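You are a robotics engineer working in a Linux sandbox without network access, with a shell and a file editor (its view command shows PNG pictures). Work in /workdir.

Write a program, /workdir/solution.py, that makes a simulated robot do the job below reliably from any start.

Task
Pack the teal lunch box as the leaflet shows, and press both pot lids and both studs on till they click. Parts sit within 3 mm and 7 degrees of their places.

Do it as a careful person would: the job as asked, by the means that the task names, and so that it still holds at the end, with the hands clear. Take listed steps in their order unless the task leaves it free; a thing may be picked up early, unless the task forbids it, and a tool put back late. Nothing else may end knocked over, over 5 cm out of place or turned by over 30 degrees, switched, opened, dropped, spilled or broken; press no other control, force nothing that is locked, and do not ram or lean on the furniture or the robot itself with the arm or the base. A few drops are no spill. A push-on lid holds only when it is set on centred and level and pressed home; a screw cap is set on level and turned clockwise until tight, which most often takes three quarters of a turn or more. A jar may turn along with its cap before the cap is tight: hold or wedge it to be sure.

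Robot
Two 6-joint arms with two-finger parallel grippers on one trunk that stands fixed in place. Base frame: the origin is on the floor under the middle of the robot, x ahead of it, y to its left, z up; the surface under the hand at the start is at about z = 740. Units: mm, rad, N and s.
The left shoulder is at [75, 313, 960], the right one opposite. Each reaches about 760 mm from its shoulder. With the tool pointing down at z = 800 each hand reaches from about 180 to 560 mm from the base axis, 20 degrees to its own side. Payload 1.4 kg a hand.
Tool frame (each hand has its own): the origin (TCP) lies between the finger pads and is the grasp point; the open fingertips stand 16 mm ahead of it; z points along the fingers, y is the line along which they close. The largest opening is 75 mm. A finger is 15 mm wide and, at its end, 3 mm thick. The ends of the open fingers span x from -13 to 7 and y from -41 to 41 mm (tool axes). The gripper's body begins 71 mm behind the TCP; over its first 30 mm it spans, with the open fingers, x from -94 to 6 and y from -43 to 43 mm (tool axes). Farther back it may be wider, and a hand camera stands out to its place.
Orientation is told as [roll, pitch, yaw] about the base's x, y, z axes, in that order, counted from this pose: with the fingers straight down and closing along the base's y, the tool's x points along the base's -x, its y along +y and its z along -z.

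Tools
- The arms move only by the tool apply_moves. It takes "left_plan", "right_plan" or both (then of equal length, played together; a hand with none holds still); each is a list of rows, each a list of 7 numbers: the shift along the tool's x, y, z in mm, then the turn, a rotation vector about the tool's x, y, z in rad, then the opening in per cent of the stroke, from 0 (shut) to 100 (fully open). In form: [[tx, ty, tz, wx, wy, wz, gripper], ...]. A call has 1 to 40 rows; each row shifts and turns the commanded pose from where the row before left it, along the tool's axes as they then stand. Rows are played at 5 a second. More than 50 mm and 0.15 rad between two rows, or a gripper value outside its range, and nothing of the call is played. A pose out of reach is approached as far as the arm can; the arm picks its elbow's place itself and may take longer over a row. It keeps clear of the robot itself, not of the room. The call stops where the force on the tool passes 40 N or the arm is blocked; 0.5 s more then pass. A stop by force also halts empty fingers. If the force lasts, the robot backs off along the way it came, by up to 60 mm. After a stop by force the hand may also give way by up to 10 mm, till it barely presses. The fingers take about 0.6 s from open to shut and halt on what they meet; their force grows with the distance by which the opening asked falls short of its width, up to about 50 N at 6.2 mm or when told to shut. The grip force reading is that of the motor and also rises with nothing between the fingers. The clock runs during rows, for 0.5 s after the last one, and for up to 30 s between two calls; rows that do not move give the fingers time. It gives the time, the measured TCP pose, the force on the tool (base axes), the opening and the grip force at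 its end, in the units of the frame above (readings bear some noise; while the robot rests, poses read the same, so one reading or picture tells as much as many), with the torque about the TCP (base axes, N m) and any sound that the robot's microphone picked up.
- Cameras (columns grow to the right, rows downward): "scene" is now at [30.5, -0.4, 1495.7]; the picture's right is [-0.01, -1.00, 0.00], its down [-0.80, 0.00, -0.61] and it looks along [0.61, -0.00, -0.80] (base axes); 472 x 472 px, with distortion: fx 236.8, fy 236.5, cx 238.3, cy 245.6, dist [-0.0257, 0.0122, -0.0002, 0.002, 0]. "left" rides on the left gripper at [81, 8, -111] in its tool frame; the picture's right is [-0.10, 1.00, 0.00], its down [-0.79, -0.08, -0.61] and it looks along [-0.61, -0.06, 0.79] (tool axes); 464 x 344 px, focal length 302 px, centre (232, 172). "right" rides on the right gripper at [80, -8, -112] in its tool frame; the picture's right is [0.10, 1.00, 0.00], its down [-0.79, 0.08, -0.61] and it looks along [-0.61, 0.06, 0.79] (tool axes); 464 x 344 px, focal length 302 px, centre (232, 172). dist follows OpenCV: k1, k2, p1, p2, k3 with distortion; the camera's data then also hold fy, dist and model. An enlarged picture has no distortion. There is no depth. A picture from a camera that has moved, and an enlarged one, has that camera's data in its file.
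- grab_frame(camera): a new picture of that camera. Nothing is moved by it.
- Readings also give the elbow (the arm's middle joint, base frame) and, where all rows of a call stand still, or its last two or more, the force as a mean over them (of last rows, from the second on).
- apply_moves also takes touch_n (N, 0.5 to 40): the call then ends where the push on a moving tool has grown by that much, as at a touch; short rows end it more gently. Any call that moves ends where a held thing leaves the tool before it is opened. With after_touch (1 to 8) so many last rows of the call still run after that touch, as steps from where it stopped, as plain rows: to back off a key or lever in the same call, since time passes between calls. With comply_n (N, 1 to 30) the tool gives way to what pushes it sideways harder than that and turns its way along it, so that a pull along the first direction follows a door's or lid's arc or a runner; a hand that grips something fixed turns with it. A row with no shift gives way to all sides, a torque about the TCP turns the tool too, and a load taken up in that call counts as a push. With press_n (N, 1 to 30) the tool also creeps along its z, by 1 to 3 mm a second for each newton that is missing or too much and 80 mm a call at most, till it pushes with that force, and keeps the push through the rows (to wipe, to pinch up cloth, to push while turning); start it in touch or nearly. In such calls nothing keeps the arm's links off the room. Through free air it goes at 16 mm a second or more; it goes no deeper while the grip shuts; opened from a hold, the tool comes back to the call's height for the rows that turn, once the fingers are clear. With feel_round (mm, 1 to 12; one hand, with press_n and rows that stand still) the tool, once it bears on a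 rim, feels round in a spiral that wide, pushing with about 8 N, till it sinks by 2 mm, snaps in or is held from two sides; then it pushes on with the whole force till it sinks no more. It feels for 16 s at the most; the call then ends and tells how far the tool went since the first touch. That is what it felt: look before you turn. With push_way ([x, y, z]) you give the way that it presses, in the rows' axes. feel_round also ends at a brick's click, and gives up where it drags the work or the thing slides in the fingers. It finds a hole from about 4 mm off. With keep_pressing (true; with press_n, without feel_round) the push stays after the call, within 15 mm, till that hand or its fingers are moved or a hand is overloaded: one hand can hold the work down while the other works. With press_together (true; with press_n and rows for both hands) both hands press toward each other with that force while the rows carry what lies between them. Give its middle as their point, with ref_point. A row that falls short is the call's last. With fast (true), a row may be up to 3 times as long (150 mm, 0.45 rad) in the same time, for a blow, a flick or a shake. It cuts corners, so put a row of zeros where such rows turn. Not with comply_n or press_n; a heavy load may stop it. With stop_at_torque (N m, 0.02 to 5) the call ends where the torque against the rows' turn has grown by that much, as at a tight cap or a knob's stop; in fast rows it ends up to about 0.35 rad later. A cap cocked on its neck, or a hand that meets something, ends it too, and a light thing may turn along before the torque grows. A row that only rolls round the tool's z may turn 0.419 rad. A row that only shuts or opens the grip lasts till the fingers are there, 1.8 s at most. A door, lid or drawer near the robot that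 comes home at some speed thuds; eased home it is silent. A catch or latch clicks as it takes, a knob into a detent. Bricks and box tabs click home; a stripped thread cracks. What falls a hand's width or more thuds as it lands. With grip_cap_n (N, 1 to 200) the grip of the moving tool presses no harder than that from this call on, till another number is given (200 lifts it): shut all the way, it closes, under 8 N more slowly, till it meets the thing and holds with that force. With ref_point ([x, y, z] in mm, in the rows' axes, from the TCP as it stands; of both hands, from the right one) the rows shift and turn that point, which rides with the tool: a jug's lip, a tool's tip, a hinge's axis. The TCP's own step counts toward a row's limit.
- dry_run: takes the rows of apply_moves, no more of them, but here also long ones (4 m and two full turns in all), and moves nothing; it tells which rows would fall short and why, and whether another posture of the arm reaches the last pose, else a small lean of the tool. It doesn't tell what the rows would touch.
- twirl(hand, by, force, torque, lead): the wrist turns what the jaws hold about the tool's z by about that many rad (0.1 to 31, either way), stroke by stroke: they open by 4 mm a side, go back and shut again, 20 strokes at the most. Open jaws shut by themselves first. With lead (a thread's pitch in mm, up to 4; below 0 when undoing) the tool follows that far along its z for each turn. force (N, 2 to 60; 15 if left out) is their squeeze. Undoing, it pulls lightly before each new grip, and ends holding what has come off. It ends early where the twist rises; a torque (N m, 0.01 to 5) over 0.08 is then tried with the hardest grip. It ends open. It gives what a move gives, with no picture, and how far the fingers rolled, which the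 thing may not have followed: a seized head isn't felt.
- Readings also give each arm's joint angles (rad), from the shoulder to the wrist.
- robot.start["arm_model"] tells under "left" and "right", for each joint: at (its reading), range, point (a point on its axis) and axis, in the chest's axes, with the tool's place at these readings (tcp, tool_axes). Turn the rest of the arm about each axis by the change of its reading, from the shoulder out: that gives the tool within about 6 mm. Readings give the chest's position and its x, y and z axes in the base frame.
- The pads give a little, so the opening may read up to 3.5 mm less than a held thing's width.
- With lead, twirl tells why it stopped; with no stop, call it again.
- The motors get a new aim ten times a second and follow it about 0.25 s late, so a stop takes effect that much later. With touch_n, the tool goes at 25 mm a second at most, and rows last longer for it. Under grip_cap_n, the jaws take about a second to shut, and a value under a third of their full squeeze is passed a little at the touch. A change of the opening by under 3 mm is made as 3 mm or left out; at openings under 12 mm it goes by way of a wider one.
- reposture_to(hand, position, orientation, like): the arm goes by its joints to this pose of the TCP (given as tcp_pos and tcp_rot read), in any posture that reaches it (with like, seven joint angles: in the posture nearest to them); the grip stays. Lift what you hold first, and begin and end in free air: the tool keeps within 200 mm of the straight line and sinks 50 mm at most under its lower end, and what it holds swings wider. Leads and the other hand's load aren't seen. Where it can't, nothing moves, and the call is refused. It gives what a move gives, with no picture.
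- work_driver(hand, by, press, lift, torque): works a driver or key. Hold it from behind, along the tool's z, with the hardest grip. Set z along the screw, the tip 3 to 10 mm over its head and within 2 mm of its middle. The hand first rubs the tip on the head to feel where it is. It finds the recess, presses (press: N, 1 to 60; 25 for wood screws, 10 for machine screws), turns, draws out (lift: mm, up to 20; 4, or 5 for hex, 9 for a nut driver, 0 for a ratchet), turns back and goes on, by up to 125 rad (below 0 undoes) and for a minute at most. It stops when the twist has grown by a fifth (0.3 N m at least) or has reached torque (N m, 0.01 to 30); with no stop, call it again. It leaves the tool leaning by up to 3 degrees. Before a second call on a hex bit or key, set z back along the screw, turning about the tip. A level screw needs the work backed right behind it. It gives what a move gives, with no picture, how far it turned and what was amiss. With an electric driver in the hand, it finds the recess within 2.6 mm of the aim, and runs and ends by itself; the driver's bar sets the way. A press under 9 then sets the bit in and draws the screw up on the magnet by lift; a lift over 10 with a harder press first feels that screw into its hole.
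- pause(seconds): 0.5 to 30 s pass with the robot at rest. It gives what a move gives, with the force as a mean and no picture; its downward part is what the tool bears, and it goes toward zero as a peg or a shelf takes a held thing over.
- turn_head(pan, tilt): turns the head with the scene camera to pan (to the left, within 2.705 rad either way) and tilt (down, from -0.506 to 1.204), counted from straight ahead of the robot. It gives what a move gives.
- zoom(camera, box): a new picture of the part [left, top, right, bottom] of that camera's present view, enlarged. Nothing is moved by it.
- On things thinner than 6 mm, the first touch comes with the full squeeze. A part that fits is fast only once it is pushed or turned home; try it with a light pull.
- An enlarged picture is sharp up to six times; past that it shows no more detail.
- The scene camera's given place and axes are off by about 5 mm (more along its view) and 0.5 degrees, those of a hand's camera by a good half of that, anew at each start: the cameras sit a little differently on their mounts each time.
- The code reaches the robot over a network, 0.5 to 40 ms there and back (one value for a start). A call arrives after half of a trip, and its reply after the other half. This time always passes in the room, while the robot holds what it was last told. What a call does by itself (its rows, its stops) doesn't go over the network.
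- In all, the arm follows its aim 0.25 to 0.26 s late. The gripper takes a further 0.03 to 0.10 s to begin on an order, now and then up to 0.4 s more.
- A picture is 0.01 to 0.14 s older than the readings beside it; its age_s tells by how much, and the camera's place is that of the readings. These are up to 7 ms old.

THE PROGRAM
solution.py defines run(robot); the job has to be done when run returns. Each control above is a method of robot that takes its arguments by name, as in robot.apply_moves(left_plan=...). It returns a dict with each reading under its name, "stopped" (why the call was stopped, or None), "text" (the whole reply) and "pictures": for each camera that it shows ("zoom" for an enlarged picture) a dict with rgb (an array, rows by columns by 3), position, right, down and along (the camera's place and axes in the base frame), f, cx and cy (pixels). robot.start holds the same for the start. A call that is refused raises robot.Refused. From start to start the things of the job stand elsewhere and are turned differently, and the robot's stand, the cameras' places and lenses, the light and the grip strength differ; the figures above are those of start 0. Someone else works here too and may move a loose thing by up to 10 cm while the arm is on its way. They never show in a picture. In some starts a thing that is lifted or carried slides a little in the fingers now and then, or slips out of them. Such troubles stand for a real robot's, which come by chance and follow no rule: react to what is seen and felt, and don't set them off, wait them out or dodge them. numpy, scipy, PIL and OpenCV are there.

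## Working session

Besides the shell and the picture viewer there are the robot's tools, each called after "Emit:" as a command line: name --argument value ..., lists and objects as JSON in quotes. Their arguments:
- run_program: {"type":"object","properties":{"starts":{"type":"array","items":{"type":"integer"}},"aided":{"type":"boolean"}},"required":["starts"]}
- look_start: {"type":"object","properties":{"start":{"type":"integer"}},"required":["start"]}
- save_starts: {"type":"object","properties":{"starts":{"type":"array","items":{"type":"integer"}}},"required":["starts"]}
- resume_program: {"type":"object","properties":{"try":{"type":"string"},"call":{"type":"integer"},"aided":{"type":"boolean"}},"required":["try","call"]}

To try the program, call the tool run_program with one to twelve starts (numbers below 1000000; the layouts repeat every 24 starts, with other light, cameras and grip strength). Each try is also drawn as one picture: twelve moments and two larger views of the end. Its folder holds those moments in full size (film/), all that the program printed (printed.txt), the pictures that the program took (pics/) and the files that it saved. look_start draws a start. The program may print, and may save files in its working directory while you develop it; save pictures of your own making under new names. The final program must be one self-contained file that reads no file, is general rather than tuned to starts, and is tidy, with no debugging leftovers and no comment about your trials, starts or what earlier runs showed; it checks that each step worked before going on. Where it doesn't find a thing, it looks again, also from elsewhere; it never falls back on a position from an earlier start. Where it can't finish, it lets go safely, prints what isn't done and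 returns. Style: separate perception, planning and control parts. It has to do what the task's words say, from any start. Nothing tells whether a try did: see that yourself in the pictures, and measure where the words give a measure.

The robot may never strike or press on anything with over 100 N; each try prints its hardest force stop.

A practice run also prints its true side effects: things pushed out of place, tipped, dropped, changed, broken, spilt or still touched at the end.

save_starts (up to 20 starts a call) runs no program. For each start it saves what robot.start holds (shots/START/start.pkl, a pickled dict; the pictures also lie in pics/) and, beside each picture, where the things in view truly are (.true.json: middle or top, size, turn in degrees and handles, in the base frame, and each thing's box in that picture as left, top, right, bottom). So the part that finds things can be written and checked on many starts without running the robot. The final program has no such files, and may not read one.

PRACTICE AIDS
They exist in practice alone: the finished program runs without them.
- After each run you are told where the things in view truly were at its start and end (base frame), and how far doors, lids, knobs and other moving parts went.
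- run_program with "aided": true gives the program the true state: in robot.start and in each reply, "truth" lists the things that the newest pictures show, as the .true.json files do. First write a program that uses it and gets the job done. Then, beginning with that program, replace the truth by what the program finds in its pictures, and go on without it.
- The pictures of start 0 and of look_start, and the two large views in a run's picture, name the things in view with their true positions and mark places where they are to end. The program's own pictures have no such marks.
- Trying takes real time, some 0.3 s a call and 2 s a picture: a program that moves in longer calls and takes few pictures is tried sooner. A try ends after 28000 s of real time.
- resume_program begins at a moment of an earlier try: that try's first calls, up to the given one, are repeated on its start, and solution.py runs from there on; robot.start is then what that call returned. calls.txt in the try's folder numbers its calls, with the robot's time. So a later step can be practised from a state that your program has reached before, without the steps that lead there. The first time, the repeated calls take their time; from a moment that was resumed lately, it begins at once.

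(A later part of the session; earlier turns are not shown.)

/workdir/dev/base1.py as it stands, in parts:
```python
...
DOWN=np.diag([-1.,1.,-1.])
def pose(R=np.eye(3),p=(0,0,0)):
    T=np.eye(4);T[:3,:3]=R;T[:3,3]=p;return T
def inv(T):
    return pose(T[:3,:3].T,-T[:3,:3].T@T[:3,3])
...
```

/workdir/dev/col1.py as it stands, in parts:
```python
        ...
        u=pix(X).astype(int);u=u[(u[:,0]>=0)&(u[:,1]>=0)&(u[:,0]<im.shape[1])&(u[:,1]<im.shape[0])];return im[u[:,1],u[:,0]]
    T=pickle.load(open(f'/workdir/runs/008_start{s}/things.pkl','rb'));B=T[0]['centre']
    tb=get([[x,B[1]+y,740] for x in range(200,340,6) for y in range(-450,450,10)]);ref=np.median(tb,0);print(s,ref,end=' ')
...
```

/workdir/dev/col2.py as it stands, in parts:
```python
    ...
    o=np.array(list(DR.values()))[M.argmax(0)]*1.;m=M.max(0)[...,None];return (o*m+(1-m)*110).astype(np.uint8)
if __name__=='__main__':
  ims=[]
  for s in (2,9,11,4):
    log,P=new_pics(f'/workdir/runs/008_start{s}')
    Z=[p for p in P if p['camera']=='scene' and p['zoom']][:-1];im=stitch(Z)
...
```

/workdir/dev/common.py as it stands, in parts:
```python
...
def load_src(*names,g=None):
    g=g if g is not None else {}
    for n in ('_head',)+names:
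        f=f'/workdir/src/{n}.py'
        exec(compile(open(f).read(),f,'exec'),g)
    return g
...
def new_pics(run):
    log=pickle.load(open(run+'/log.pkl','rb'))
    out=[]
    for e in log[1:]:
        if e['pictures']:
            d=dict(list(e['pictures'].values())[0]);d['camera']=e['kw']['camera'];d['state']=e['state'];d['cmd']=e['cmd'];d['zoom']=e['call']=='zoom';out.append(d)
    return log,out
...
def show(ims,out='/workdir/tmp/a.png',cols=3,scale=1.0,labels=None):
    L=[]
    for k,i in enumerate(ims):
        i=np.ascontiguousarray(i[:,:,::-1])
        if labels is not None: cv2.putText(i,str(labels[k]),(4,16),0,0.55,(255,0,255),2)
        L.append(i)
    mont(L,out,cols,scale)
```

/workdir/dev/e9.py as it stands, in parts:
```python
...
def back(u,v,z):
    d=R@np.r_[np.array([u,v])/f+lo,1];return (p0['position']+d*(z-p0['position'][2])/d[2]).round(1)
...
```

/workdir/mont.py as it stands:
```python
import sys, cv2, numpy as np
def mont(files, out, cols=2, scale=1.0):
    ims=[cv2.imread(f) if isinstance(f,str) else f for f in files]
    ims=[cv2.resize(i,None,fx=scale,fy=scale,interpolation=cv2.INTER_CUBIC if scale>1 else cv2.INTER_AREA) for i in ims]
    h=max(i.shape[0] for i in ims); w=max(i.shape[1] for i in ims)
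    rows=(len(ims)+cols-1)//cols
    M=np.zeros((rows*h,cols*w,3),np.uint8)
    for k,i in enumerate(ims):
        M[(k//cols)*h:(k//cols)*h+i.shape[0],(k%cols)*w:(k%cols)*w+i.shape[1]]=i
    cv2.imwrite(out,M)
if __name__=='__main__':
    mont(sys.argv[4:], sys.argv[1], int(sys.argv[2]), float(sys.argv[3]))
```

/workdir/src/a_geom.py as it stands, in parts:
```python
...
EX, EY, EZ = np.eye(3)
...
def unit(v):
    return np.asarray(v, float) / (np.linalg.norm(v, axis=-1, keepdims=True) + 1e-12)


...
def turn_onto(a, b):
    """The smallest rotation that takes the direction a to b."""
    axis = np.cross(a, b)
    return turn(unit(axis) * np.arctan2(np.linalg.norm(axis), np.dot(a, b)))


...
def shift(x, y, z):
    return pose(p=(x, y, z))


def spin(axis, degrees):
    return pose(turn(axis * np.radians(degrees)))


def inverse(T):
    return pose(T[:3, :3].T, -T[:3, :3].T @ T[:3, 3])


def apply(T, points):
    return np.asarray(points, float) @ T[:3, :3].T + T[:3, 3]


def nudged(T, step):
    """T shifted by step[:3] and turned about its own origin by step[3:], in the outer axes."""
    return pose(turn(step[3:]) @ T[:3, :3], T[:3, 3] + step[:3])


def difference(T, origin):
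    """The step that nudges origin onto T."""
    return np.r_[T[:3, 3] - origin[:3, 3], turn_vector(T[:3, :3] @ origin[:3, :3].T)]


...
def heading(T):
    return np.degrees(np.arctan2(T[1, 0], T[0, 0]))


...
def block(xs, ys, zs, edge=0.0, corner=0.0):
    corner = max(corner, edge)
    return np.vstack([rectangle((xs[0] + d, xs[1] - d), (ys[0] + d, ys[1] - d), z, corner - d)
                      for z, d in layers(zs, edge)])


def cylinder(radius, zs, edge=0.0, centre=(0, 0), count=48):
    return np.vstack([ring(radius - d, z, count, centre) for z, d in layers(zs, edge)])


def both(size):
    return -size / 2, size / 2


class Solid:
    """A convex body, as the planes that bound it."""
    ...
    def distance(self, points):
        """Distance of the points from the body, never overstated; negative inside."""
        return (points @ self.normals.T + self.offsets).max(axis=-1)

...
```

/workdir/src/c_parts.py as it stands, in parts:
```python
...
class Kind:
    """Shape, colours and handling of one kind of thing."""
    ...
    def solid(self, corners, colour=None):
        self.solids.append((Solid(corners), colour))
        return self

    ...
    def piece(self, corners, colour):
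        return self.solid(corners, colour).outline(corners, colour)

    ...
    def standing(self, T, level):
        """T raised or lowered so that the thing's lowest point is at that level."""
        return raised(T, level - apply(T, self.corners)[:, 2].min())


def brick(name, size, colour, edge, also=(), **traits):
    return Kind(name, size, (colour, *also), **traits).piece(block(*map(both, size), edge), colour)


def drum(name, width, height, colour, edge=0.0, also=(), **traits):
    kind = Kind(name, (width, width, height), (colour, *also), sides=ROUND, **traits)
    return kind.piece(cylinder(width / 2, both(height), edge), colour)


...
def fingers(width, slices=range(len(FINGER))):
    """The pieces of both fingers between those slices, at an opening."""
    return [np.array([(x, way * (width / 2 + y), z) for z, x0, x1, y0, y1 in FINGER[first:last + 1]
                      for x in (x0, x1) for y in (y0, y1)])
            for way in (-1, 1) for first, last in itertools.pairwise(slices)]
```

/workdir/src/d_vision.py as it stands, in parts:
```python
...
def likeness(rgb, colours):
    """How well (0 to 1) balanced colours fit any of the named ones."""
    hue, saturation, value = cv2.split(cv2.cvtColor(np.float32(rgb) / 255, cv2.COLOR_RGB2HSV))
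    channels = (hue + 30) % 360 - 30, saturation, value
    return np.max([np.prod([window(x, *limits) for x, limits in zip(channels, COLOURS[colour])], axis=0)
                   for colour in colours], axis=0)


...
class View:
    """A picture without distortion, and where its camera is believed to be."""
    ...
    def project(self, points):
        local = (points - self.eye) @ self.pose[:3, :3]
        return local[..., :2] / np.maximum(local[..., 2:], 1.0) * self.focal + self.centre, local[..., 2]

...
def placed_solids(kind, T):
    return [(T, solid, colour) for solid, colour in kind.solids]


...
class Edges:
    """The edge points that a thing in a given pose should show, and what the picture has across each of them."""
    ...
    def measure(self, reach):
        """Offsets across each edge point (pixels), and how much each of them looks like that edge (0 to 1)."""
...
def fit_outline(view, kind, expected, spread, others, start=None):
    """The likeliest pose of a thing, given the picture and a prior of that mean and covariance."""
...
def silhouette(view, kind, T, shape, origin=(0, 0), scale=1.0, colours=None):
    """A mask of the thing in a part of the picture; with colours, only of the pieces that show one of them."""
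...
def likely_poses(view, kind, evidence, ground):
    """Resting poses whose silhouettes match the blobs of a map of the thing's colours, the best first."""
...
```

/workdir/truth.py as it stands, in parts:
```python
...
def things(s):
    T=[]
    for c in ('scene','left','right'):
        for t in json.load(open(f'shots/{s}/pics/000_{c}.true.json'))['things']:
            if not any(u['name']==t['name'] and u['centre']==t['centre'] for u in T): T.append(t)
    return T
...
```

```bash
cd /workdir; cat > src/e_world.py <<'E'
# ----------------------------------------------------------------------------------------------
# Perception: where the things and the cameras are
# ----------------------------------------------------------------------------------------------

def spread_of(shifts, turns):
    """A covariance of nudges from deviations in mm and degrees, each one number or three."""
    return np.diag(np.r_[np.ones(3) * shifts, np.ones(3) * np.radians(turns)] ** 2)


def lever(arm):
    """How a nudge about one point moves a pose that lies at arm from it."""
    A = np.eye(6)
    A[:3, 3:] = np.cross(arm, np.eye(3))
    return A


LYING_LEVEL = spread_of((5, 5, 0.3), (0.3, 0.3, 8))
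LYING_ANYHOW = spread_of((5, 5, 3), 10)
SEATED = spread_of((2, 2, 0.4), (3, 3, 2))
JOGGED = spread_of((1, 1, 0.05), (0.05, 0.05, 0.7))  # what may happen to a thing between two looks
BELIEVED = 0.5  # the least quality of a fit that is taken for the thing


class Mount:
    """What is known of the errors in a camera's given place: their mean and their covariance."""

    def __init__(self, spread):
        self.state, self.spread, self.given = np.zeros(len(spread)), spread, np.eye(4)

    def camera(self, state):
        return nudged(self.given, state)

    def jacobian(self, state):
        here = self.camera(state)
        return np.array([difference(self.camera(state + 1e-5 * e), here) / 1e-5 for e in np.eye(len(state))]).T


@dataclass(eq=False)
class Thing:
    kind: Kind
    pose: np.ndarray = None  # None while its place is not known
    spread: np.ndarray = None
    packed: np.ndarray = None  # its pose in the box, once it is there
    held: bool = False

    def __str__(self):
        return self.kind.name


@dataclass(eq=False)
class Sighting:
    thing: Thing
    fit: Fit
    camera: np.ndarray  # the camera's pose that the fit took for granted


def reconcile(mount, sightings):
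    """The mount's state and spread, and the pose and spread of each sighted thing, that agree best."""
    state, stiffness = mount.state, np.linalg.inv(mount.spread)
    priors = [s.thing.spread + JOGGED for s in sightings]
    for last in (False, False, True):
        camera, J = mount.camera(state), mount.jacobian(state)
        normal, slope, terms = stiffness.copy(), stiffness @ (state - mount.state), []
        for s, prior in zip(sightings, priors):
            seen = camera @ inverse(s.camera) @ s.fit.pose
            ray = seen[:3, 3] - camera[:3, 3]
            slack = prior + spread_of(0.15, 0.15) + np.outer(*[np.r_[0.003 * ray, 0, 0, 0]] * 2)
            gain = np.linalg.inv(np.eye(6) + s.fit.information @ slack)
            B, W = lever(ray) @ J, gain @ s.fit.information
            force = W @ difference(seen, s.thing.pose) + gain @ s.fit.pull
            normal, slope = normal + B.T @ W @ B, slope + B.T @ force
            terms.append((B, W, force, slack))
        spread = np.linalg.inv(normal)
        step = -spread @ slope
        state, places = state + step, []
        for k, (B, W, force, slack) in enumerate(terms):
            prior, force = priors[k], force + W @ B @ step
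            carried = prior @ W @ B
            places.append((nudged(sightings[k].thing.pose, prior @ force),
                           prior - prior @ W @ prior + carried @ spread @ carried.T))
            if force @ slack @ force > 30 and not last:  # too far off to be an error of measurement: it has moved
                priors[k] = prior + LYING_LEVEL
    return state, spread, places


class World:
    """All things of the job, and the means to find them in a picture and to follow them."""

    COUNTS = ((BOX, 1), (FOOD_BOARD, 1), (LID_BOARD, 1), (LEAFLET, 1), (CLEAR_LID, 1), (ICE_PACK, 1), (DIVIDER, 3),
              (RED_POT, 1), (YELLOW_POT, 1), (RED_LID, 1), (YELLOW_LID, 1), (FLAPJACK, 1), (CUCUMBER, 1),
              (SANDWICH, 2), (CHEESE, 1), (STUD, 2))

    def __init__(self):
        self.things = [Thing(kind) for kind, count in self.COUNTS for _ in range(count)]
        self.box, self.boards, self.fixtures = self.things[0], self.things[1:3], self.things[:4]

    def all(self, kind):
        return [thing for thing in self.things if thing.kind is kind]

    def known(self, but=None):
        return [thing for thing in self.things if thing.pose is not None and thing is not but]

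    def lost(self):
        return [thing for thing in self.things if thing.pose is None]

    def solids(self, but=None):
        return [item for thing in self.known(but) for item in placed_solids(thing.kind, thing.pose)]

    def ground(self, point, margin=0.0):
        """The height of the table, the board or the box's floor at a point."""
        for thing, height in ((self.box, FLOOR), *((board, 10.0) for board in self.boards)):
            if thing.pose is not None:
                if (np.abs(apply(inverse(thing.pose), point)[:2]) < np.array(thing.kind.size[:2]) / 2 + margin).all():
                    return TABLE + height
        return TABLE

    def follow(self, view, mount, things):
        """Refine the things' places and the camera's from a picture. Gives those that are not where they were."""
        sightings, missed, state, spread = [], [], mount.state, mount.spread
        for thing in things:
            view.pose = mount.camera(state)
            A = lever(thing.pose[:3, 3] - view.eye) @ mount.jacobian(state)
            fit = self.fit_near(view, thing, thing.spread + 4 * JOGGED + A @ spread @ A.T)
            if fit.quality > BELIEVED:
                sightings.append(Sighting(thing, fit, view.pose))
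                state, spread, places = reconcile(mount, sightings)
            elif fit.count > 30:
                missed.append(thing)
        if sightings:
            mount.state, mount.spread = state, spread
            for sighting, place in zip(sightings, places):
                sighting.thing.pose, sighting.thing.spread = place
            self.carry_packed([sighting.thing for sighting in sightings])
        view.pose = mount.camera(state)
        return [sighting.thing for sighting in sightings], missed

    def fit_near(self, view, thing, spread):
        """Fit from where the thing is expected and, if that is in doubt, from other likely poses."""
        others, chance = self.solids(but=thing), np.random.default_rng(0)
        best = fit_outline(view, thing.kind, thing.pose, spread, others)
        for _ in range(int(np.clip(np.sqrt(np.trace(spread[:3, :3])) - 5, 0, 14))):
            if best.quality < 0.8 and best.count >= 10:
                start = nudged(thing.pose, chance.multivariate_normal(np.zeros(6), 0.6 * spread))
                fit = fit_outline(view, thing.kind, thing.pose, spread, others, start)
                best = max(best, fit, key=lambda f: f.quality)
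        return best

    def carry_packed(self, sighted=()):
        """Keep what is packed in its place in the box."""
        for thing in self.things:
            if thing.packed is not None:
                if thing in sighted:
                    thing.packed = inverse(self.box.pose) @ thing.pose
                thing.pose = self.box.pose @ thing.packed

    def search(self, view, things, doubt=np.zeros((6, 6))):
        """Look all over a picture for those of the things that are lost; the clearest are settled first."""
        for needed in (0.8, 0.65, BELIEVED):
            for thing in things:
                if thing.pose is None:
                    self.seek(view, thing, needed, doubt)
        self.carry_packed()

    def seek(self, view, thing, needed, doubt):
        kind, others = thing.kind, self.solids()
        evidence = likeness(cv2.GaussianBlur(view.rgb, (0, 0), 0.7), kind.colours)
        for other in self.known():
            if other not in self.boards or thing in self.fixtures:
                evidence *= 1 - silhouette(view, other.kind, other.pose, evidence.shape)
        ground = (lambda _: TABLE) if thing in self.fixtures else self.ground
        guesses = [(board.pose @ seat, SEATED) for board in self.boards if board.pose is not None
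                   for meant, seat in board.kind.seats if meant is kind]
        guesses += [(T, LYING_LEVEL) for T in likely_poses(view, kind, evidence, ground) if self.on_table(T)][:8]
        best = Fit(None, needed)
        for guess, spread in guesses:
            fit = fit_outline(view, kind, guess, spread + doubt, others)
            if kind.topples and 0.25 < fit.quality < 0.95:
                askew = fit_outline(view, kind, self.propped(kind, guess), LYING_ANYHOW + doubt, others)
                if askew.quality > fit.quality + 0.05:
                    fit, spread = askew, LYING_ANYHOW
            if fit.quality > best.quality and not self.overlaps(kind, fit.pose):
                best, thing.spread = fit, np.linalg.inv(np.linalg.inv(spread) + 0.1 * fit.information)
            if best.quality > 0.92 and thing not in self.fixtures:
                break
        thing.pose = best.pose

    def propped(self, kind, T):
        """T at the height at which a thing there may lean on a board's edge."""
        return kind.standing(T, (self.ground(T[:3, 3], -kind.size[1] / 2) + self.ground(T[:3, 3], kind.radius)) / 2)

    def on_table(self, T):
        middle = 50.0 if self.box.pose is None else self.box.pose[1, 3]
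        return 130 < T[0, 3] < 800 and abs(T[1, 3] - middle) < 640

    def overlaps(self, kind, T):
        """Whether a thing in that pose would be well inside another."""
        core = apply(T, np.vstack([0.55 * kind.corners, np.zeros(3)]))
        return any(solid.distance(apply(inverse(other.pose), core)).min() < -0.5
                   for other in self.known() if other not in self.fixtures for solid, _ in other.kind.solids)


def table_tint(rgb):
    """The colour of the table in a picture that shows much of it, or None."""
    pixels = np.float32(rgb[::4, ::4])
    hue, saturation, value = cv2.split(cv2.cvtColor(pixels / 255, cv2.COLOR_RGB2HSV))
    wooden = (hue > 15) & (hue < 46) & (saturation > 0.27) & (saturation < 0.68) & (value > 0.3)
    return np.median(pixels[wooden], axis=0) if wooden.mean() > 0.08 else None


def given_pose(picture):
    R = Rotation.from_matrix(np.array([picture["right"], picture["down"], picture["along"]]).T).as_matrix()
    return pose(R, picture["position"])


def stitch(tiles):
    """One picture from enlarged parts of a camera's view."""
    focal = tiles[0]["f"]
    low = np.min([-np.array([t["cx"], t["cy"]]) / t["f"] for t in tiles], axis=0) * focal
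    high = np.max([(t["rgb"].shape[1::-1] - np.array([t["cx"], t["cy"]])) / t["f"] for t in tiles], axis=0) * focal
    size = tuple(np.int32(high - low))
    total = np.zeros((size[1], size[0], 4), np.float32)
    for tile in tiles:
        scale, (rows, columns) = focal / tile["f"], tile["rgb"].shape[:2]
        weight = np.outer(*(np.minimum(np.arange(n), np.arange(n)[::-1]).clip(0.01, 30) for n in (rows, columns)))
        layer = np.float32(np.dstack([tile["rgb"], np.ones((rows, columns))]) * weight[..., None])
        M = np.c_[np.eye(2) * scale, (0.5 - np.array([tile["cx"], tile["cy"]])) * scale - low - 0.5]
        total += cv2.warpAffine(layer, M, size)
    return {**tiles[0], "rgb": total[..., :3] / (total[..., 3:] + 1e-9), "cx": -low[0], "cy": -low[1]}


E
cat > dev/dbg.py <<'E'
from common import *
import time
def draw(view,items,G,scale=1,crop=None,labels=True):
    """items: list of (kind,T,others)"""
    im=cv2.resize(np.clip(view.rgb,0,255).astype(np.uint8),None,fx=scale,fy=scale,interpolation=cv2.INTER_CUBIC)
    for kind,T,others in items:
        e=G['Edges'](view,kind,T,others)
        if not len(e): continue
        o,s=e.measure(3);b=(s*np.exp(-.5*(o/1.2)**2)).argmax(1);r=np.arange(len(e));ok=(s[r,b]>.25)&(abs(o[r,b])<max(1.1,.5*e.scale))
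        for p,k in zip(e.pixels,ok): cv2.circle(im,tuple(int(x*8) for x in p*scale-.5),8,(255,0,255) if k else (255,255,0),-1,cv2.LINE_AA,3)
    return im
def draw_world(view,W,G,scale=1): return draw(view,[(t.kind,t.pose,W.solids(but=t)) for t in W.known()],G,scale)
NAMES={'teal lunch box':'lunch box','ham sandwich':'sandwich','cheese block':'cheese','cucumber chunk':'cucumber','clear lunch box lid':'clear lid','press stud':'stud'}
def centre(t,G): 
    c=t.kind.corners;return G['apply'](t.pose,(c.min(0)+c.max(0))/2)
E
cat > dev/sv1.py <<'E'
from dbg import *
G=load_src('a_geom','b_kin','c_parts','d_vision','e_world',g=globals())
def survey(s):
    log,P=new_pics(f'/workdir/runs/008_start{s}')
    Z=[p for p in P if p['camera']=='scene' and p['zoom']][:-1];pic=stitch(Z);w=pic['rgb'].shape[1]
    tint=table_tint(pic['rgb'][:,w//4:3*w//4])
    view=View(np.float32(pic['rgb']*TABLE_TINT/tint),pic['f'],np.array([pic['cx'],pic['cy']]),given_pose(pic),[(np.eye(4),PLATFORM,None)])
    m=Mount(spread_of((.01,.01,8),(.6,.6,.001)));m.given=view.pose;W=World()
    W.search(view,W.things[:3],spread_of((0,0,8),.6))
    for t in W.known(): t.pose=t.kind.standing(pose(turn_onto(t.pose[:3,2],EZ)@t.pose[:3,:3],t.pose[:3,3]),TABLE);t.spread=LYING_LEVEL
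    W.follow(view,m,W.known())
    W.search(view,W.things)
    for t in W.known(): t.spread=t.spread+spread_of((3,3,0),0)
    W.follow(view,m,W.known())
    return view,m,W
if __name__=='__main__':
  ims=[]
  for s in map(int,sys.argv[1:]):
    t0=time.time();view,m,W=survey(s);T=pickle.load(open(f'/workdir/runs/008_start{s}/things.pkl','rb'))
    print('==',s,round(time.time()-t0,1),'s cam',m.state*[1,1,1,57,57,57],'LOST',[str(t) for t in W.lost()])
    o=[]
    for t in W.known():
        f=fit_outline(view,t.kind,t.pose,t.spread+JOGGED,W.solids(but=t));c=centre(t,G)
        C=[u for u in T if NAMES.get(u['name'],u['name'])==t.kind.name];u=min(C,key=lambda u:np.linalg.norm(u['centre']-c)) if C else None
        tilt=np.degrees(np.arccos(abs(t.pose[2,2])))
        o.append(f"{t} q{f.quality:.2f} "+(f"{(c-u['centre']).round().astype(int).tolist()} T{tilt:.0f}/{u['tilt']}" if u and np.linalg.norm(c-u['centre'])<40 else f"@{c.round().astype(int).tolist()} T{tilt:.0f} y{heading(t.pose):.0f}").replace(', ',','))
    print('; '.join(o));ims.append(draw_world(view,W,G))
  show(ims[:2],cols=1)
E
cd dev; python3 sv1.py 0
```

```text
== 0 23.9 s cam [-0.   -0.   -5.44  0.33 -0.09 -0.  ] LOST ['food board', 'leaflet', 'sandwich']
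lunch box q0.85 [-4,2,0] T0/0; lid board q0.87 @[524,-199,745] T0 y90; clear lid q0.49 [-6,2,0] T0/0; ice pack q0.84 [8,10,-12] T10/0; divider q0.88 @[578,-209,776] T27 y79; divider q0.82 [10,8,-15] T7/3; divider q0.64 [9,8,-13] T7/3; red pot q0.84 [6,9,-14] T12/0; yellow pot q0.84 [2,6,-9] T78/0; red pot lid q0.90 [-5,3,0] T0/0; yellow pot lid q0.96 [-3,1,0] T0/0; flapjack q0.73 [1,4,-10] T0/0; cucumber q0.65 [-4,0,0] T0/0; sandwich q0.64 [-5,-1,0] T12/12; cheese q0.74 [-5,0,0] T0/0; stud q0.90 [-4,5,0] T0/0; stud q0.89 @[314,-341,750] T0 y-2
```

View /workdir/tmp/a.png

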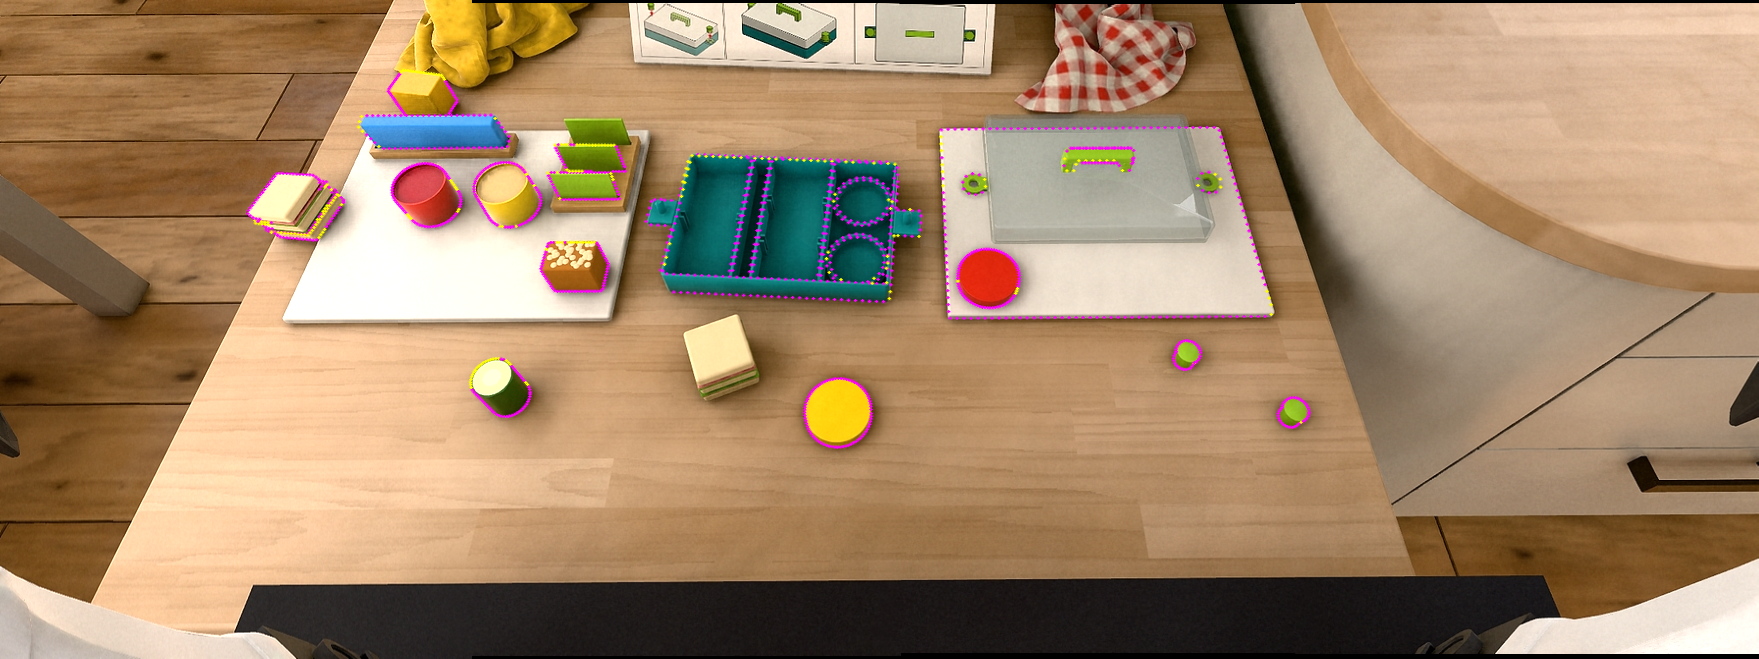

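```bash
cd /workdir/dev; cat > pfit.py <<'E'
from dbg import *
G=load_src('a_geom','b_kin','c_parts','d_vision','e_world',g=globals())
import copy
def mkview(p,tint=None):
    tint=table_tint(p['rgb']) if tint is None else tint
    return View(np.float32(p['rgb']*TABLE_TINT/tint),p['f'],np.array([p['cx'],p['cy']]),given_pose(p))
def sdist(view,corners,q):
    px,_=view.project(corners);h=cv2.convexHull(np.float32(px),returnPoints=False).ravel();a=px[h];d=np.roll(a,-1,0)-a;k=np.linalg.norm(d,axis=1)>1e-3
    n=unit(d[k,::-1]*(1,-1));return ((q[:,None]-a[k])*n).sum(-1).max(1)
def pfit(build,par,free,obs,reaches=(6,4,3,2,2),sd=3.):
    """obs: list of dict(view,T,spread,others)"""
    par=dict(par);par0=dict(par)
    for o in obs: o.setdefault('T0',o['T'].copy())
    for reach in reaches:
        kind=build(**par);alts=[build(**{**par,k:par[k]+.05}) for k in free]
        H=np.eye(len(free))/sd**2;g=np.array([par[k]-par0[k] for k in free])/sd**2;R=[];back=[]
        for o in obs:
            v=o['view'];Q=[]
            for i,ol in enumerate(kind.outlines):
                k1=copy.copy(kind);k1.outlines=[ol]
                e=Edges(v,k1,o['T'],o.get('others',[]))
                if len(e)==0: continue
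                z=max(1,e.scale*.6);off,s=e.measure(reach*z+1);b=(s*np.exp(-.5*(off/(reach*z*.6))**2)).argmax(1);r=np.arange(len(e));ok=s[r,b]>.25
                if ok.any(): Q.append((i,(e.pixels+off[r,b,None]*e.normals)[ok]))
            if not Q: continue
            f=lambda K,T:np.concatenate([sdist(v,apply(T,K.outlines[i][0]),q) for i,q in Q])/z
            r=f(kind,o['T']);w=np.sqrt(1/(1+(r/(reach/4))**2))/.5
            Jp=np.array([(f(kind,nudged(o['T'],e*1e-4))-r)/1e-4 for e in np.eye(6)]).T*w[:,None];J=np.array([(f(a,o['T'])-r)/.05 for a in alts]).T*w[:,None];rw=r*w
            P=np.linalg.inv(o['spread']);A=np.linalg.inv(Jp.T@Jp+P);gp=Jp.T@rw+P@difference(o['T'],o['T0']);C=J.T@Jp
            H+=J.T@J-C@A@C.T;g+=J.T@rw-C@A@gp;R.append(abs(r));back.append((o,A,gp,C))
        d=-np.linalg.solve(H,g)
        for k,x in zip(free,d): par[k]+=x
        for o,A,gp,C in back: o['T']=nudged(o['T'],-A@(gp+C.T@d))
    sds=np.sqrt(np.diag(np.linalg.inv(H)))
    print('med',np.median(np.concatenate(R)).round(2),{k:f'{par[k]:.2f}±{s:.2f}' for k,s in zip(free,sds)})
    return par
def mosaic(s):
    log,P=new_pics(f'/workdir/runs/008_start{s}')
    Z=[p for p in P if p['camera']=='scene' and p['zoom']];pic=stitch(Z);w=pic['rgb'].shape[1]
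    v=mkview(pic,table_tint(pic['rgb'][:,w//4:3*w//4]));v.screens=[(np.eye(4),PLATFORM,None)]
    T=pickle.load(open(f'/workdir/runs/008_start{s}/things.pkl','rb'))
    m=Mount(spread_of(7,.6));m.given=v.pose;W=World()
    for u in T:
        t=next((t for t in W.lost() if t.kind.name==NAMES.get(u['name'],u['name'])),None)
        if t is None or u['tilt']>4: continue
        c=t.kind.corners;t.pose=shift(*u['centre'])@spin(EZ,u['yaw'])@shift(*-(c.min(0)+c.max(0))/2);t.spread=spread_of(.3,.4)
    use=[t for t in W.known() if t.kind in(BOX,RED_POT,YELLOW_POT,RED_LID,YELLOW_LID,CHEESE,STUD,ICE_PACK,FLAPJACK)]
    W.follow(v,m,use);return v,W,T
E
cat > pf1.py <<'E'
from pfit import *
M=[mosaic(s) for s in (0,1,2,3,4,5,7,10,11)];pickle.dump(1,open('/dev/null','wb'))
def fb(L,Wd,e,rx0,rx1,ry0,ry1,rh,sx0,sx1,sy0,sy1,sh):
    k=Kind('b',(L,Wd,10),('white',)).piece(block(both(L),both(Wd),(0,10),e),'white')
    return k.piece(block((rx0,rx1),(ry0,ry1),(10,rh),1.),'wood').piece(block((sx0,sx1),(sy0,sy1),(10,sh),1.),'wood')
obs=[]
for v,W,T in M:
    d=sorted(W.all(DIVIDER),key=lambda t:t.pose[0,3])[1].pose
    obs.append(dict(view=v,T=pose(d[:3,:3],[*d[:2,3],740])@shift(-105.5,-54,0),spread=spread_of((3,3,.1),(.05,.05,1)),others=W.solids(),W=W,truth=T))
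par=dict(L=304,Wd=226,e=2.,rx0=69,rx1=142,ry0=4,ry1=104,rh=22,sx0=-140,sx1=8,sy0=79,sy1=105,sh=20)
par=pfit(fb,par,list(par),obs,(10,8,6,4,3,2,2),5)
for o in obs:
    print([apply(inverse(o['T']),u['centre']).round(1).tolist() for u in o['truth'] if u['name'] in('divider','ice pack')],o['T'][:2,3],heading(o['T']).round(1))
ims=[]
for o in obs[0],obs[5]:
    c=o['view'].project(o['T'][:3,3])[0].astype(int);ims.append(draw(o['view'],[(fb(**par),o['T'],o['others'])],G,2)[2*c[1]-260:2*c[1]+260,2*c[0]-420:2*c[0]+420])
def lf(L,Hh,a): return Kind('l',(420,100,280),('white',)).piece(apply(spin(EX,-a),block(both(L),(0,2),(0,Hh))),'white')
obs=[]
for v,W,T in M:
    best=max((fit_outline(v,lf(420,297,15),shift(x,W.box.pose[1,3]+y,740)@spin(EZ,-90),spread_of((10,10,.2),(.1,.1,3)),[]) for x in (690,715,740) for y in(-20,0,20)),key=lambda f:f.quality)
    obs.append(dict(view=v,T=best.pose,spread=spread_of((20,20,.1),(.05,.05,5))))
p=pfit(lf,dict(L=420,Hh=297,a=15),['L','Hh','a'],obs,(25,25,20,15,10,8,6,4,3,2),20)
print([(o['T'][:2,3].round().tolist(),heading(o['T']).round()) for o in obs])
for o in obs[0],obs[4]:
    c=o['view'].project(o['T'][:3,3])[0].astype(int);ims.append(draw(o['view'],[(lf(**p),o['T'],[])],G,1)[max(0,c[1]-400):c[1]+100,c[0]-420:c[0]+420])
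show(ims,cols=2)
E
python3 pf1.py
```

```text
med 0.1 {'L': '308.61±0.46', 'Wd': '228.05±0.58', 'e': '1.07±0.62', 'rx0': '75.57±0.19', 'rx1': '149.22±0.10', 'ry0': '3.76±0.09', 'ry1': '95.26±0.37', 'rh': '22.82±0.44', 'sx0': '-134.43±0.28', 'sx1': '15.23±0.18', 'sy0': '74.75±0.09', 'sy1': '101.92±0.47', 'sh': '20.51±0.56'}
[[-60.1, 88.5, 35.0], [111.8, 16.4, 35.0], [111.8, 51.4, 35.0], [111.9, 86.4, 35.0]] [529.54 426.8 ] -90.0
[[-191.6, 32.8, 25.2], [111.8, 17.0, 34.9], [112.1, 52.0, 35.0], [111.5, 87.0, 35.0]] [536.94 319.  ] -91.0
[[-75.7, 154.0, 24.7], [112.1, 13.8, 34.9], [112.2, 49.8, 34.9], [112.2, 83.8, 34.8]] [480.1  477.12] -89.9
[[-59.8, 88.5, 34.9], [112.1, 16.3, 35.0], [112.2, 51.3, 35.0], [112.2, 86.3, 35.0]] [479.58 277.11] -89.9
[[79.0, 156.2, 25.2], [111.9, 16.1, 35.0], [112.0, 51.1, 35.1], [112.0, 86.1, 35.1]] [529.74 426.93] -90.0
[[-136.7, 156.7, 9.0], [112.2, 16.5, 35.0], [112.2, 51.5, 35.0], [112.3, 86.5, 35.0]] [529.42 327.21] -90.0
[[-8.4, 154.3, 25.0], [111.6, 16.3, 34.9], [111.6, 51.3, 34.9], [111.6, 86.3, 34.9]] [529.72 426.58] -90.0
[[-135.4, -75.2, 34.9], [111.6, 16.3, 35.0], [111.9, 51.3, 35.1], [112.1, 86.3, 35.1]] [542.14 326.96] -91.3
[[-59.8, 88.5, 35.0], [112.2, 16.5, 35.1], [112.2, 51.5, 35.1], [112.2, 86.5, 35.1]] [529.44 327.18] -90.0
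med 0.07 {'L': '423.11±0.10', 'Hh': '285.36±0.08', 'a': '30.11±0.07'}
[([744.0, 100.0], np.float64(-93.0)), ([729.0, 31.0], np.float64(-84.0)), ([752.0, 153.0], np.float64(-91.0)), ([737.0, -61.0], np.float64(-86.0)), ([753.0, 121.0], np.float64(-95.0)), ([740.0, 20.0], np.float64(-92.0)), ([759.0, 106.0], np.float64(-89.0)), ([765.0, 18.0], np.float64(-91.0)), ([742.0, 28.0], np.float64(-88.0))]
```

View /workdir/tmp/a.png

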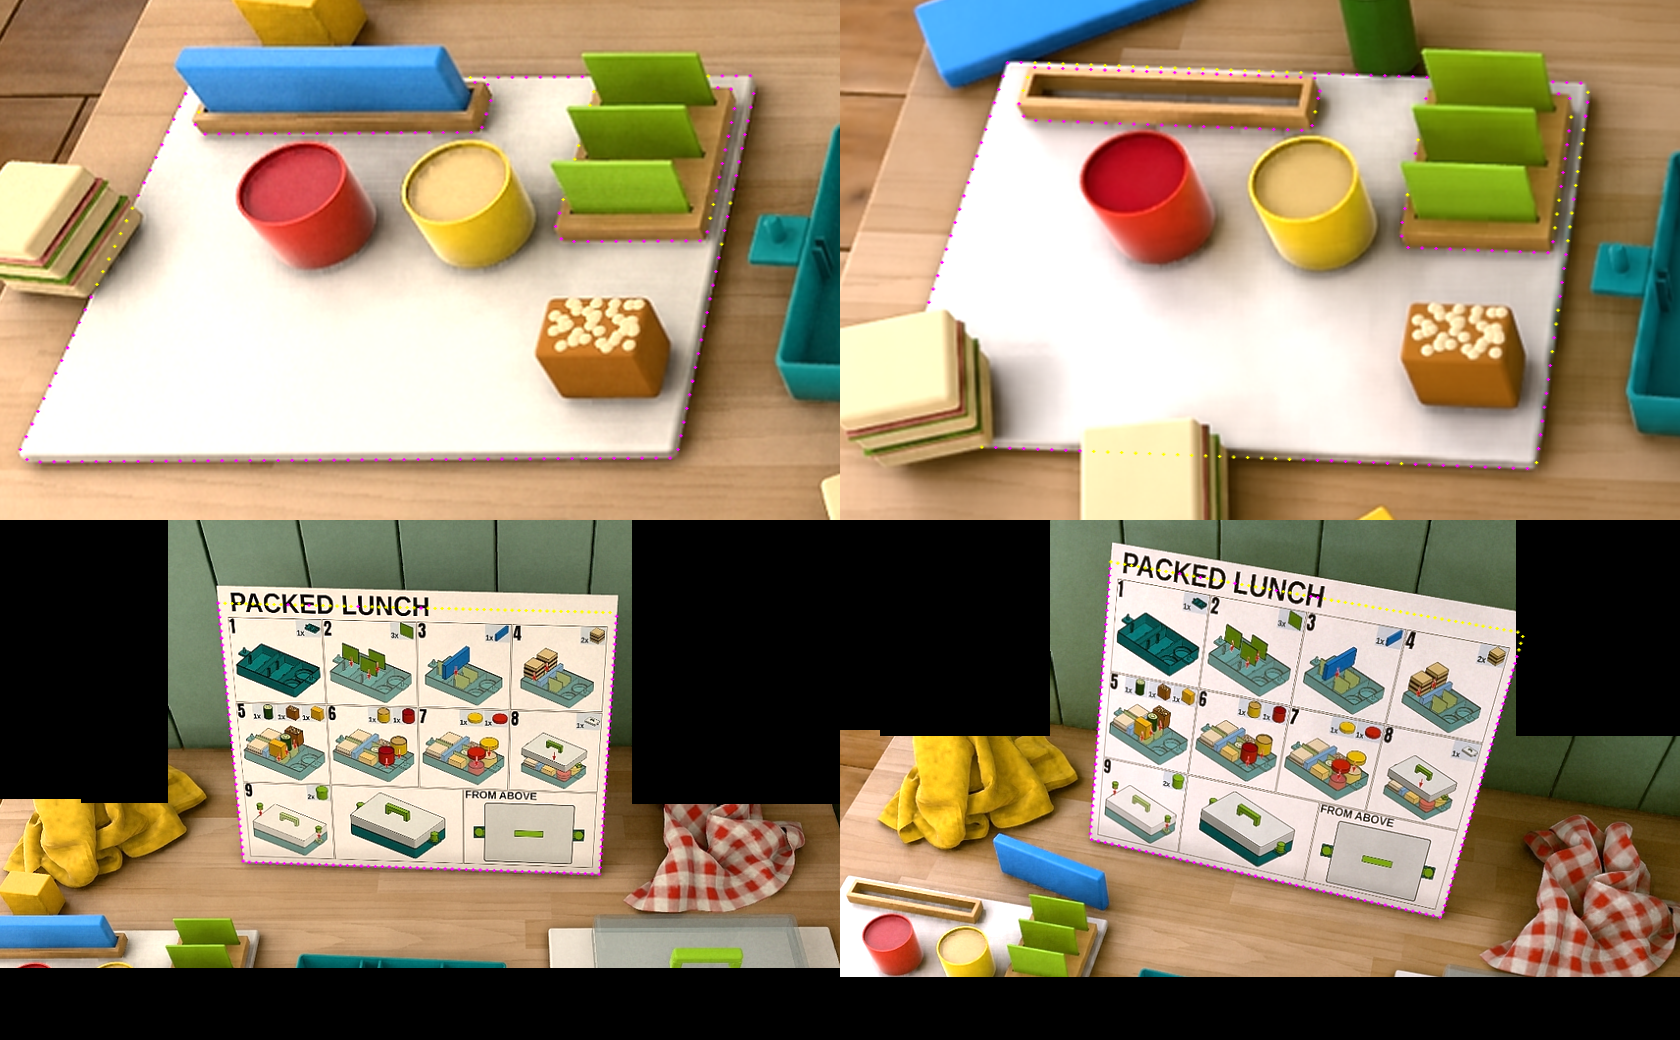

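```bash
cd /workdir/dev; cat > pf2.py <<'E'
from pfit import *
log,P=new_pics('/workdir/runs/010_start0')
Z=[(p,P[i-1]) for i,p in enumerate(P) if p['zoom']]
def rp(r,h): return pose(Rotation.from_euler('xyz',r[h+'_tcp_rot']).as_matrix()@DOWN, r[h+'_tcp_pos'])
def hview(p,wide):
    v=mkview(p,table_tint(wide['rgb']));h=p['camera'];T=rp(p['state'],h)
    v.screens=[(T,Solid(c),None) for c in fingers(p['state'][h+'_gripper_width']+0,(0,6,10))+[PALM]];return v
def init(v,kind,near,n=40):
    ev=likeness(v.rgb,kind.colours);rng=np.random.default_rng(0);k=copy.copy(kind);k.__dict__['rests']=[np.eye(4)];best=None
    C=sorted(likely_poses(v,k,ev,lambda p:TABLE),key=lambda T:np.linalg.norm(T[:3,3]-near))[:3];S=spread_of(12,7)
    for T in C:
        for i in range(n):
            st=nudged(T,np.r_[unit(T[:3,3]-v.eye)*rng.normal()*15,rng.normal(size=3)*.06])
            f=fit_outline(v,kind,st,spread_of(4,4),[])
            if best is None or f.quality>best.quality: best=f
    print(kind.name,round(best.quality,2),np.degrees(np.arccos(best.pose[2,2])).round(1),end='; ');return dict(view=v,T=best.pose,spread=spread_of(30,20))
if __name__=='__main__':
    V=[hview(*z) for z in Z];ims=[]
    def sw(bw,be,gw,hw,z1,z2,z3,mw,me):
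        k=Kind('s',(51,51,46),('bread','ham','green'),sides=4).piece(block(both(mw),both(mw),(-z1,z1),me),'bread')
        for way in(-1,1):
            for w,zs,e,c in((gw,(z1,z2),.8,'green'),(hw,(z2,z3),1.2,'ham'),(bw,(z3,23),be,'bread')): k.piece(block(both(w),both(w),sorted(way*z for z in zs),e),c)
        return k
    obs=[init(V[i],SANDWICH,[368,158,763],10) for i in(0,1)]
    p=dict(bw=50,be=3,gw=53,hw=51,z1=6,z2=8,z3=11,mw=50,me=2.5);p=pfit(sw,p,list(p),obs,(4,3,3,2,2,2));ims+=[draw(o['view'],[(sw(**p),o['T'],[])],G) for o in obs]
    def st(hr,sr,z,e): return Kind('s',(20,20,20),('lime',),sides=24).piece(cylinder(hr,(z,10),e),'lime').piece(cylinder(sr,(-10,z),.3),'lime')
    obs=[init(V[8],STUD,[373,-265,750],10)];p=dict(hr=10.5,sr=9,z=4,e=1.);p=pfit(st,p,['sr','z','e'],obs);ims+=[draw(o['view'],[(st(**p),o['T'],[])],G) for o in obs]
    for i,kind,c,e0 in((2,CUCUMBER,[341,349,762],.1),(4,RED_POT,[542,475,771],.1),(5,YELLOW_POT,[542,393,771],.1),(6,YELLOW_LID,[323,53,746],.8),(7,RED_LID,[452,-88,756],.8)):
        b=lambda h,e:drum('d',kind.size[0],h,kind.colours[0],abs(e)+1e-3);obs=[init(V[i],kind,c,6)];p=pfit(b,dict(h=kind.size[2],e=e0+.3),['e'],obs);ims+=[draw(o['view'],[(b(**p),o['T'],[])],G) for o in obs]
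    b=lambda h,e:brick('d',(48,32,h),'brown',e);obs=[init(V[3],FLAPJACK,[458,307,771],10)];p=pfit(b,dict(h=42.,e=3.),['e','h'],obs);ims+=[draw(o['view'],[(b(**p),o['T'],[])],G) for o in obs]
    def ld(L,w,t,e,z0,pw,pl,er,et,px):
        k=Kind('l',(66,10,10),('lime',)).piece(block(both(L),both(w),(5-t,5),e),'lime')
        for way in(-1,1): k.piece(block(sorted((way*(L/2-pl),way*L/2)),both(pw),(z0,6-t),1.),'lime').piece(cylinder(er,(-51,et-51),centre=(way*px,0),count=24),'lime')
        return k
    log6,P6=new_pics('/workdir/runs/006_start0');V6=[hview(p,P6[i-1] if not P6[i-1]['zoom'] else P6[i-2]) if p['zoom'] else hview(p,p) for i,p in enumerate(P6) if p['camera']=='right' and i<14]
    obs=[]
    for v in V[9:11]+V6[6:]+[hview(Z[k][1],Z[k][1]) for k in(9,10)]:
        T0=shift(566,-203,801)@spin(EZ,-90);rng=np.random.default_rng(0)
        f=max((fit_outline(v,CLEAR_LID,nudged(T0,rng.normal(size=6)*[10,10,10,.04,.04,.04]),spread_of(10,4),[]) for _ in range(60)),key=lambda f:f.quality);print(round(f.quality,2),f.count,end='; ')
        if f.quality>.4: obs.append(dict(view=v,T=f.pose,spread=spread_of(30,10)))
    p=dict(L=66,w=10,t=10,e=2,z0=-21,pw=10,pl=10,er=12,et=4,px=122.1);q=pfit(ld,p,list(p)[:-1],obs,(8,6,4,3,3,2,2,2));ims+=[draw(o['view'],[(ld(**q),o['T'],[])],G) for o in obs]
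    show([i[::-1,::-1] for i in ims[:16]],cols=4)
E
python3 pf2.py
```

```text
sandwich 0.91 3.5; sandwich 0.83 4.4; med 0.05 {'bw': '51.02±0.18', 'be': '3.11±0.23', 'gw': '52.93±0.28', 'hw': '51.90±0.24', 'z1': '6.06±0.13', 'z2': '7.99±0.09', 'z3': '11.00±0.12', 'mw': '51.05±0.35', 'me': '3.14±0.44'}
stud 0.81 8.5; med 0.15 {'sr': '9.46±0.14', 'z': '-0.08±0.56', 'e': '3.26±0.64'}
cucumber 0.74 2.1; med 0.42 {'e': '-2.03±1.27'}
red pot 0.91 4.4; med 0.12 {'e': '1.49±0.21'}
yellow pot 0.84 4.6; med 0.25 {'e': '1.76±0.32'}
yellow pot lid 0.95 3.2; med 0.04 {'e': '0.59±0.31'}
red pot lid 0.96 3.0; med 0.04 {'e': '0.88±0.34'}
flapjack 0.8 4.0; med 0.05 {'e': '2.91±0.51', 'h': '43.19±0.23'}
0.52 76; 0.5 65; 0.72 36; 0.81 56; 0.71 69; 0.52 38; 0.53 98; 0.74 14; 0.0 0; 0.49 63; 0.58 52; med 0.12 {'L': '68.72±0.27', 'w': '13.17±0.16', 't': '11.19±0.23', 'e': '3.27±0.25', 'z0': '-20.19±0.16', 'pw': '13.26±0.14', 'pl': '9.16±0.10', 'er': '11.92±0.16', 'et': '3.79±0.43'}
```

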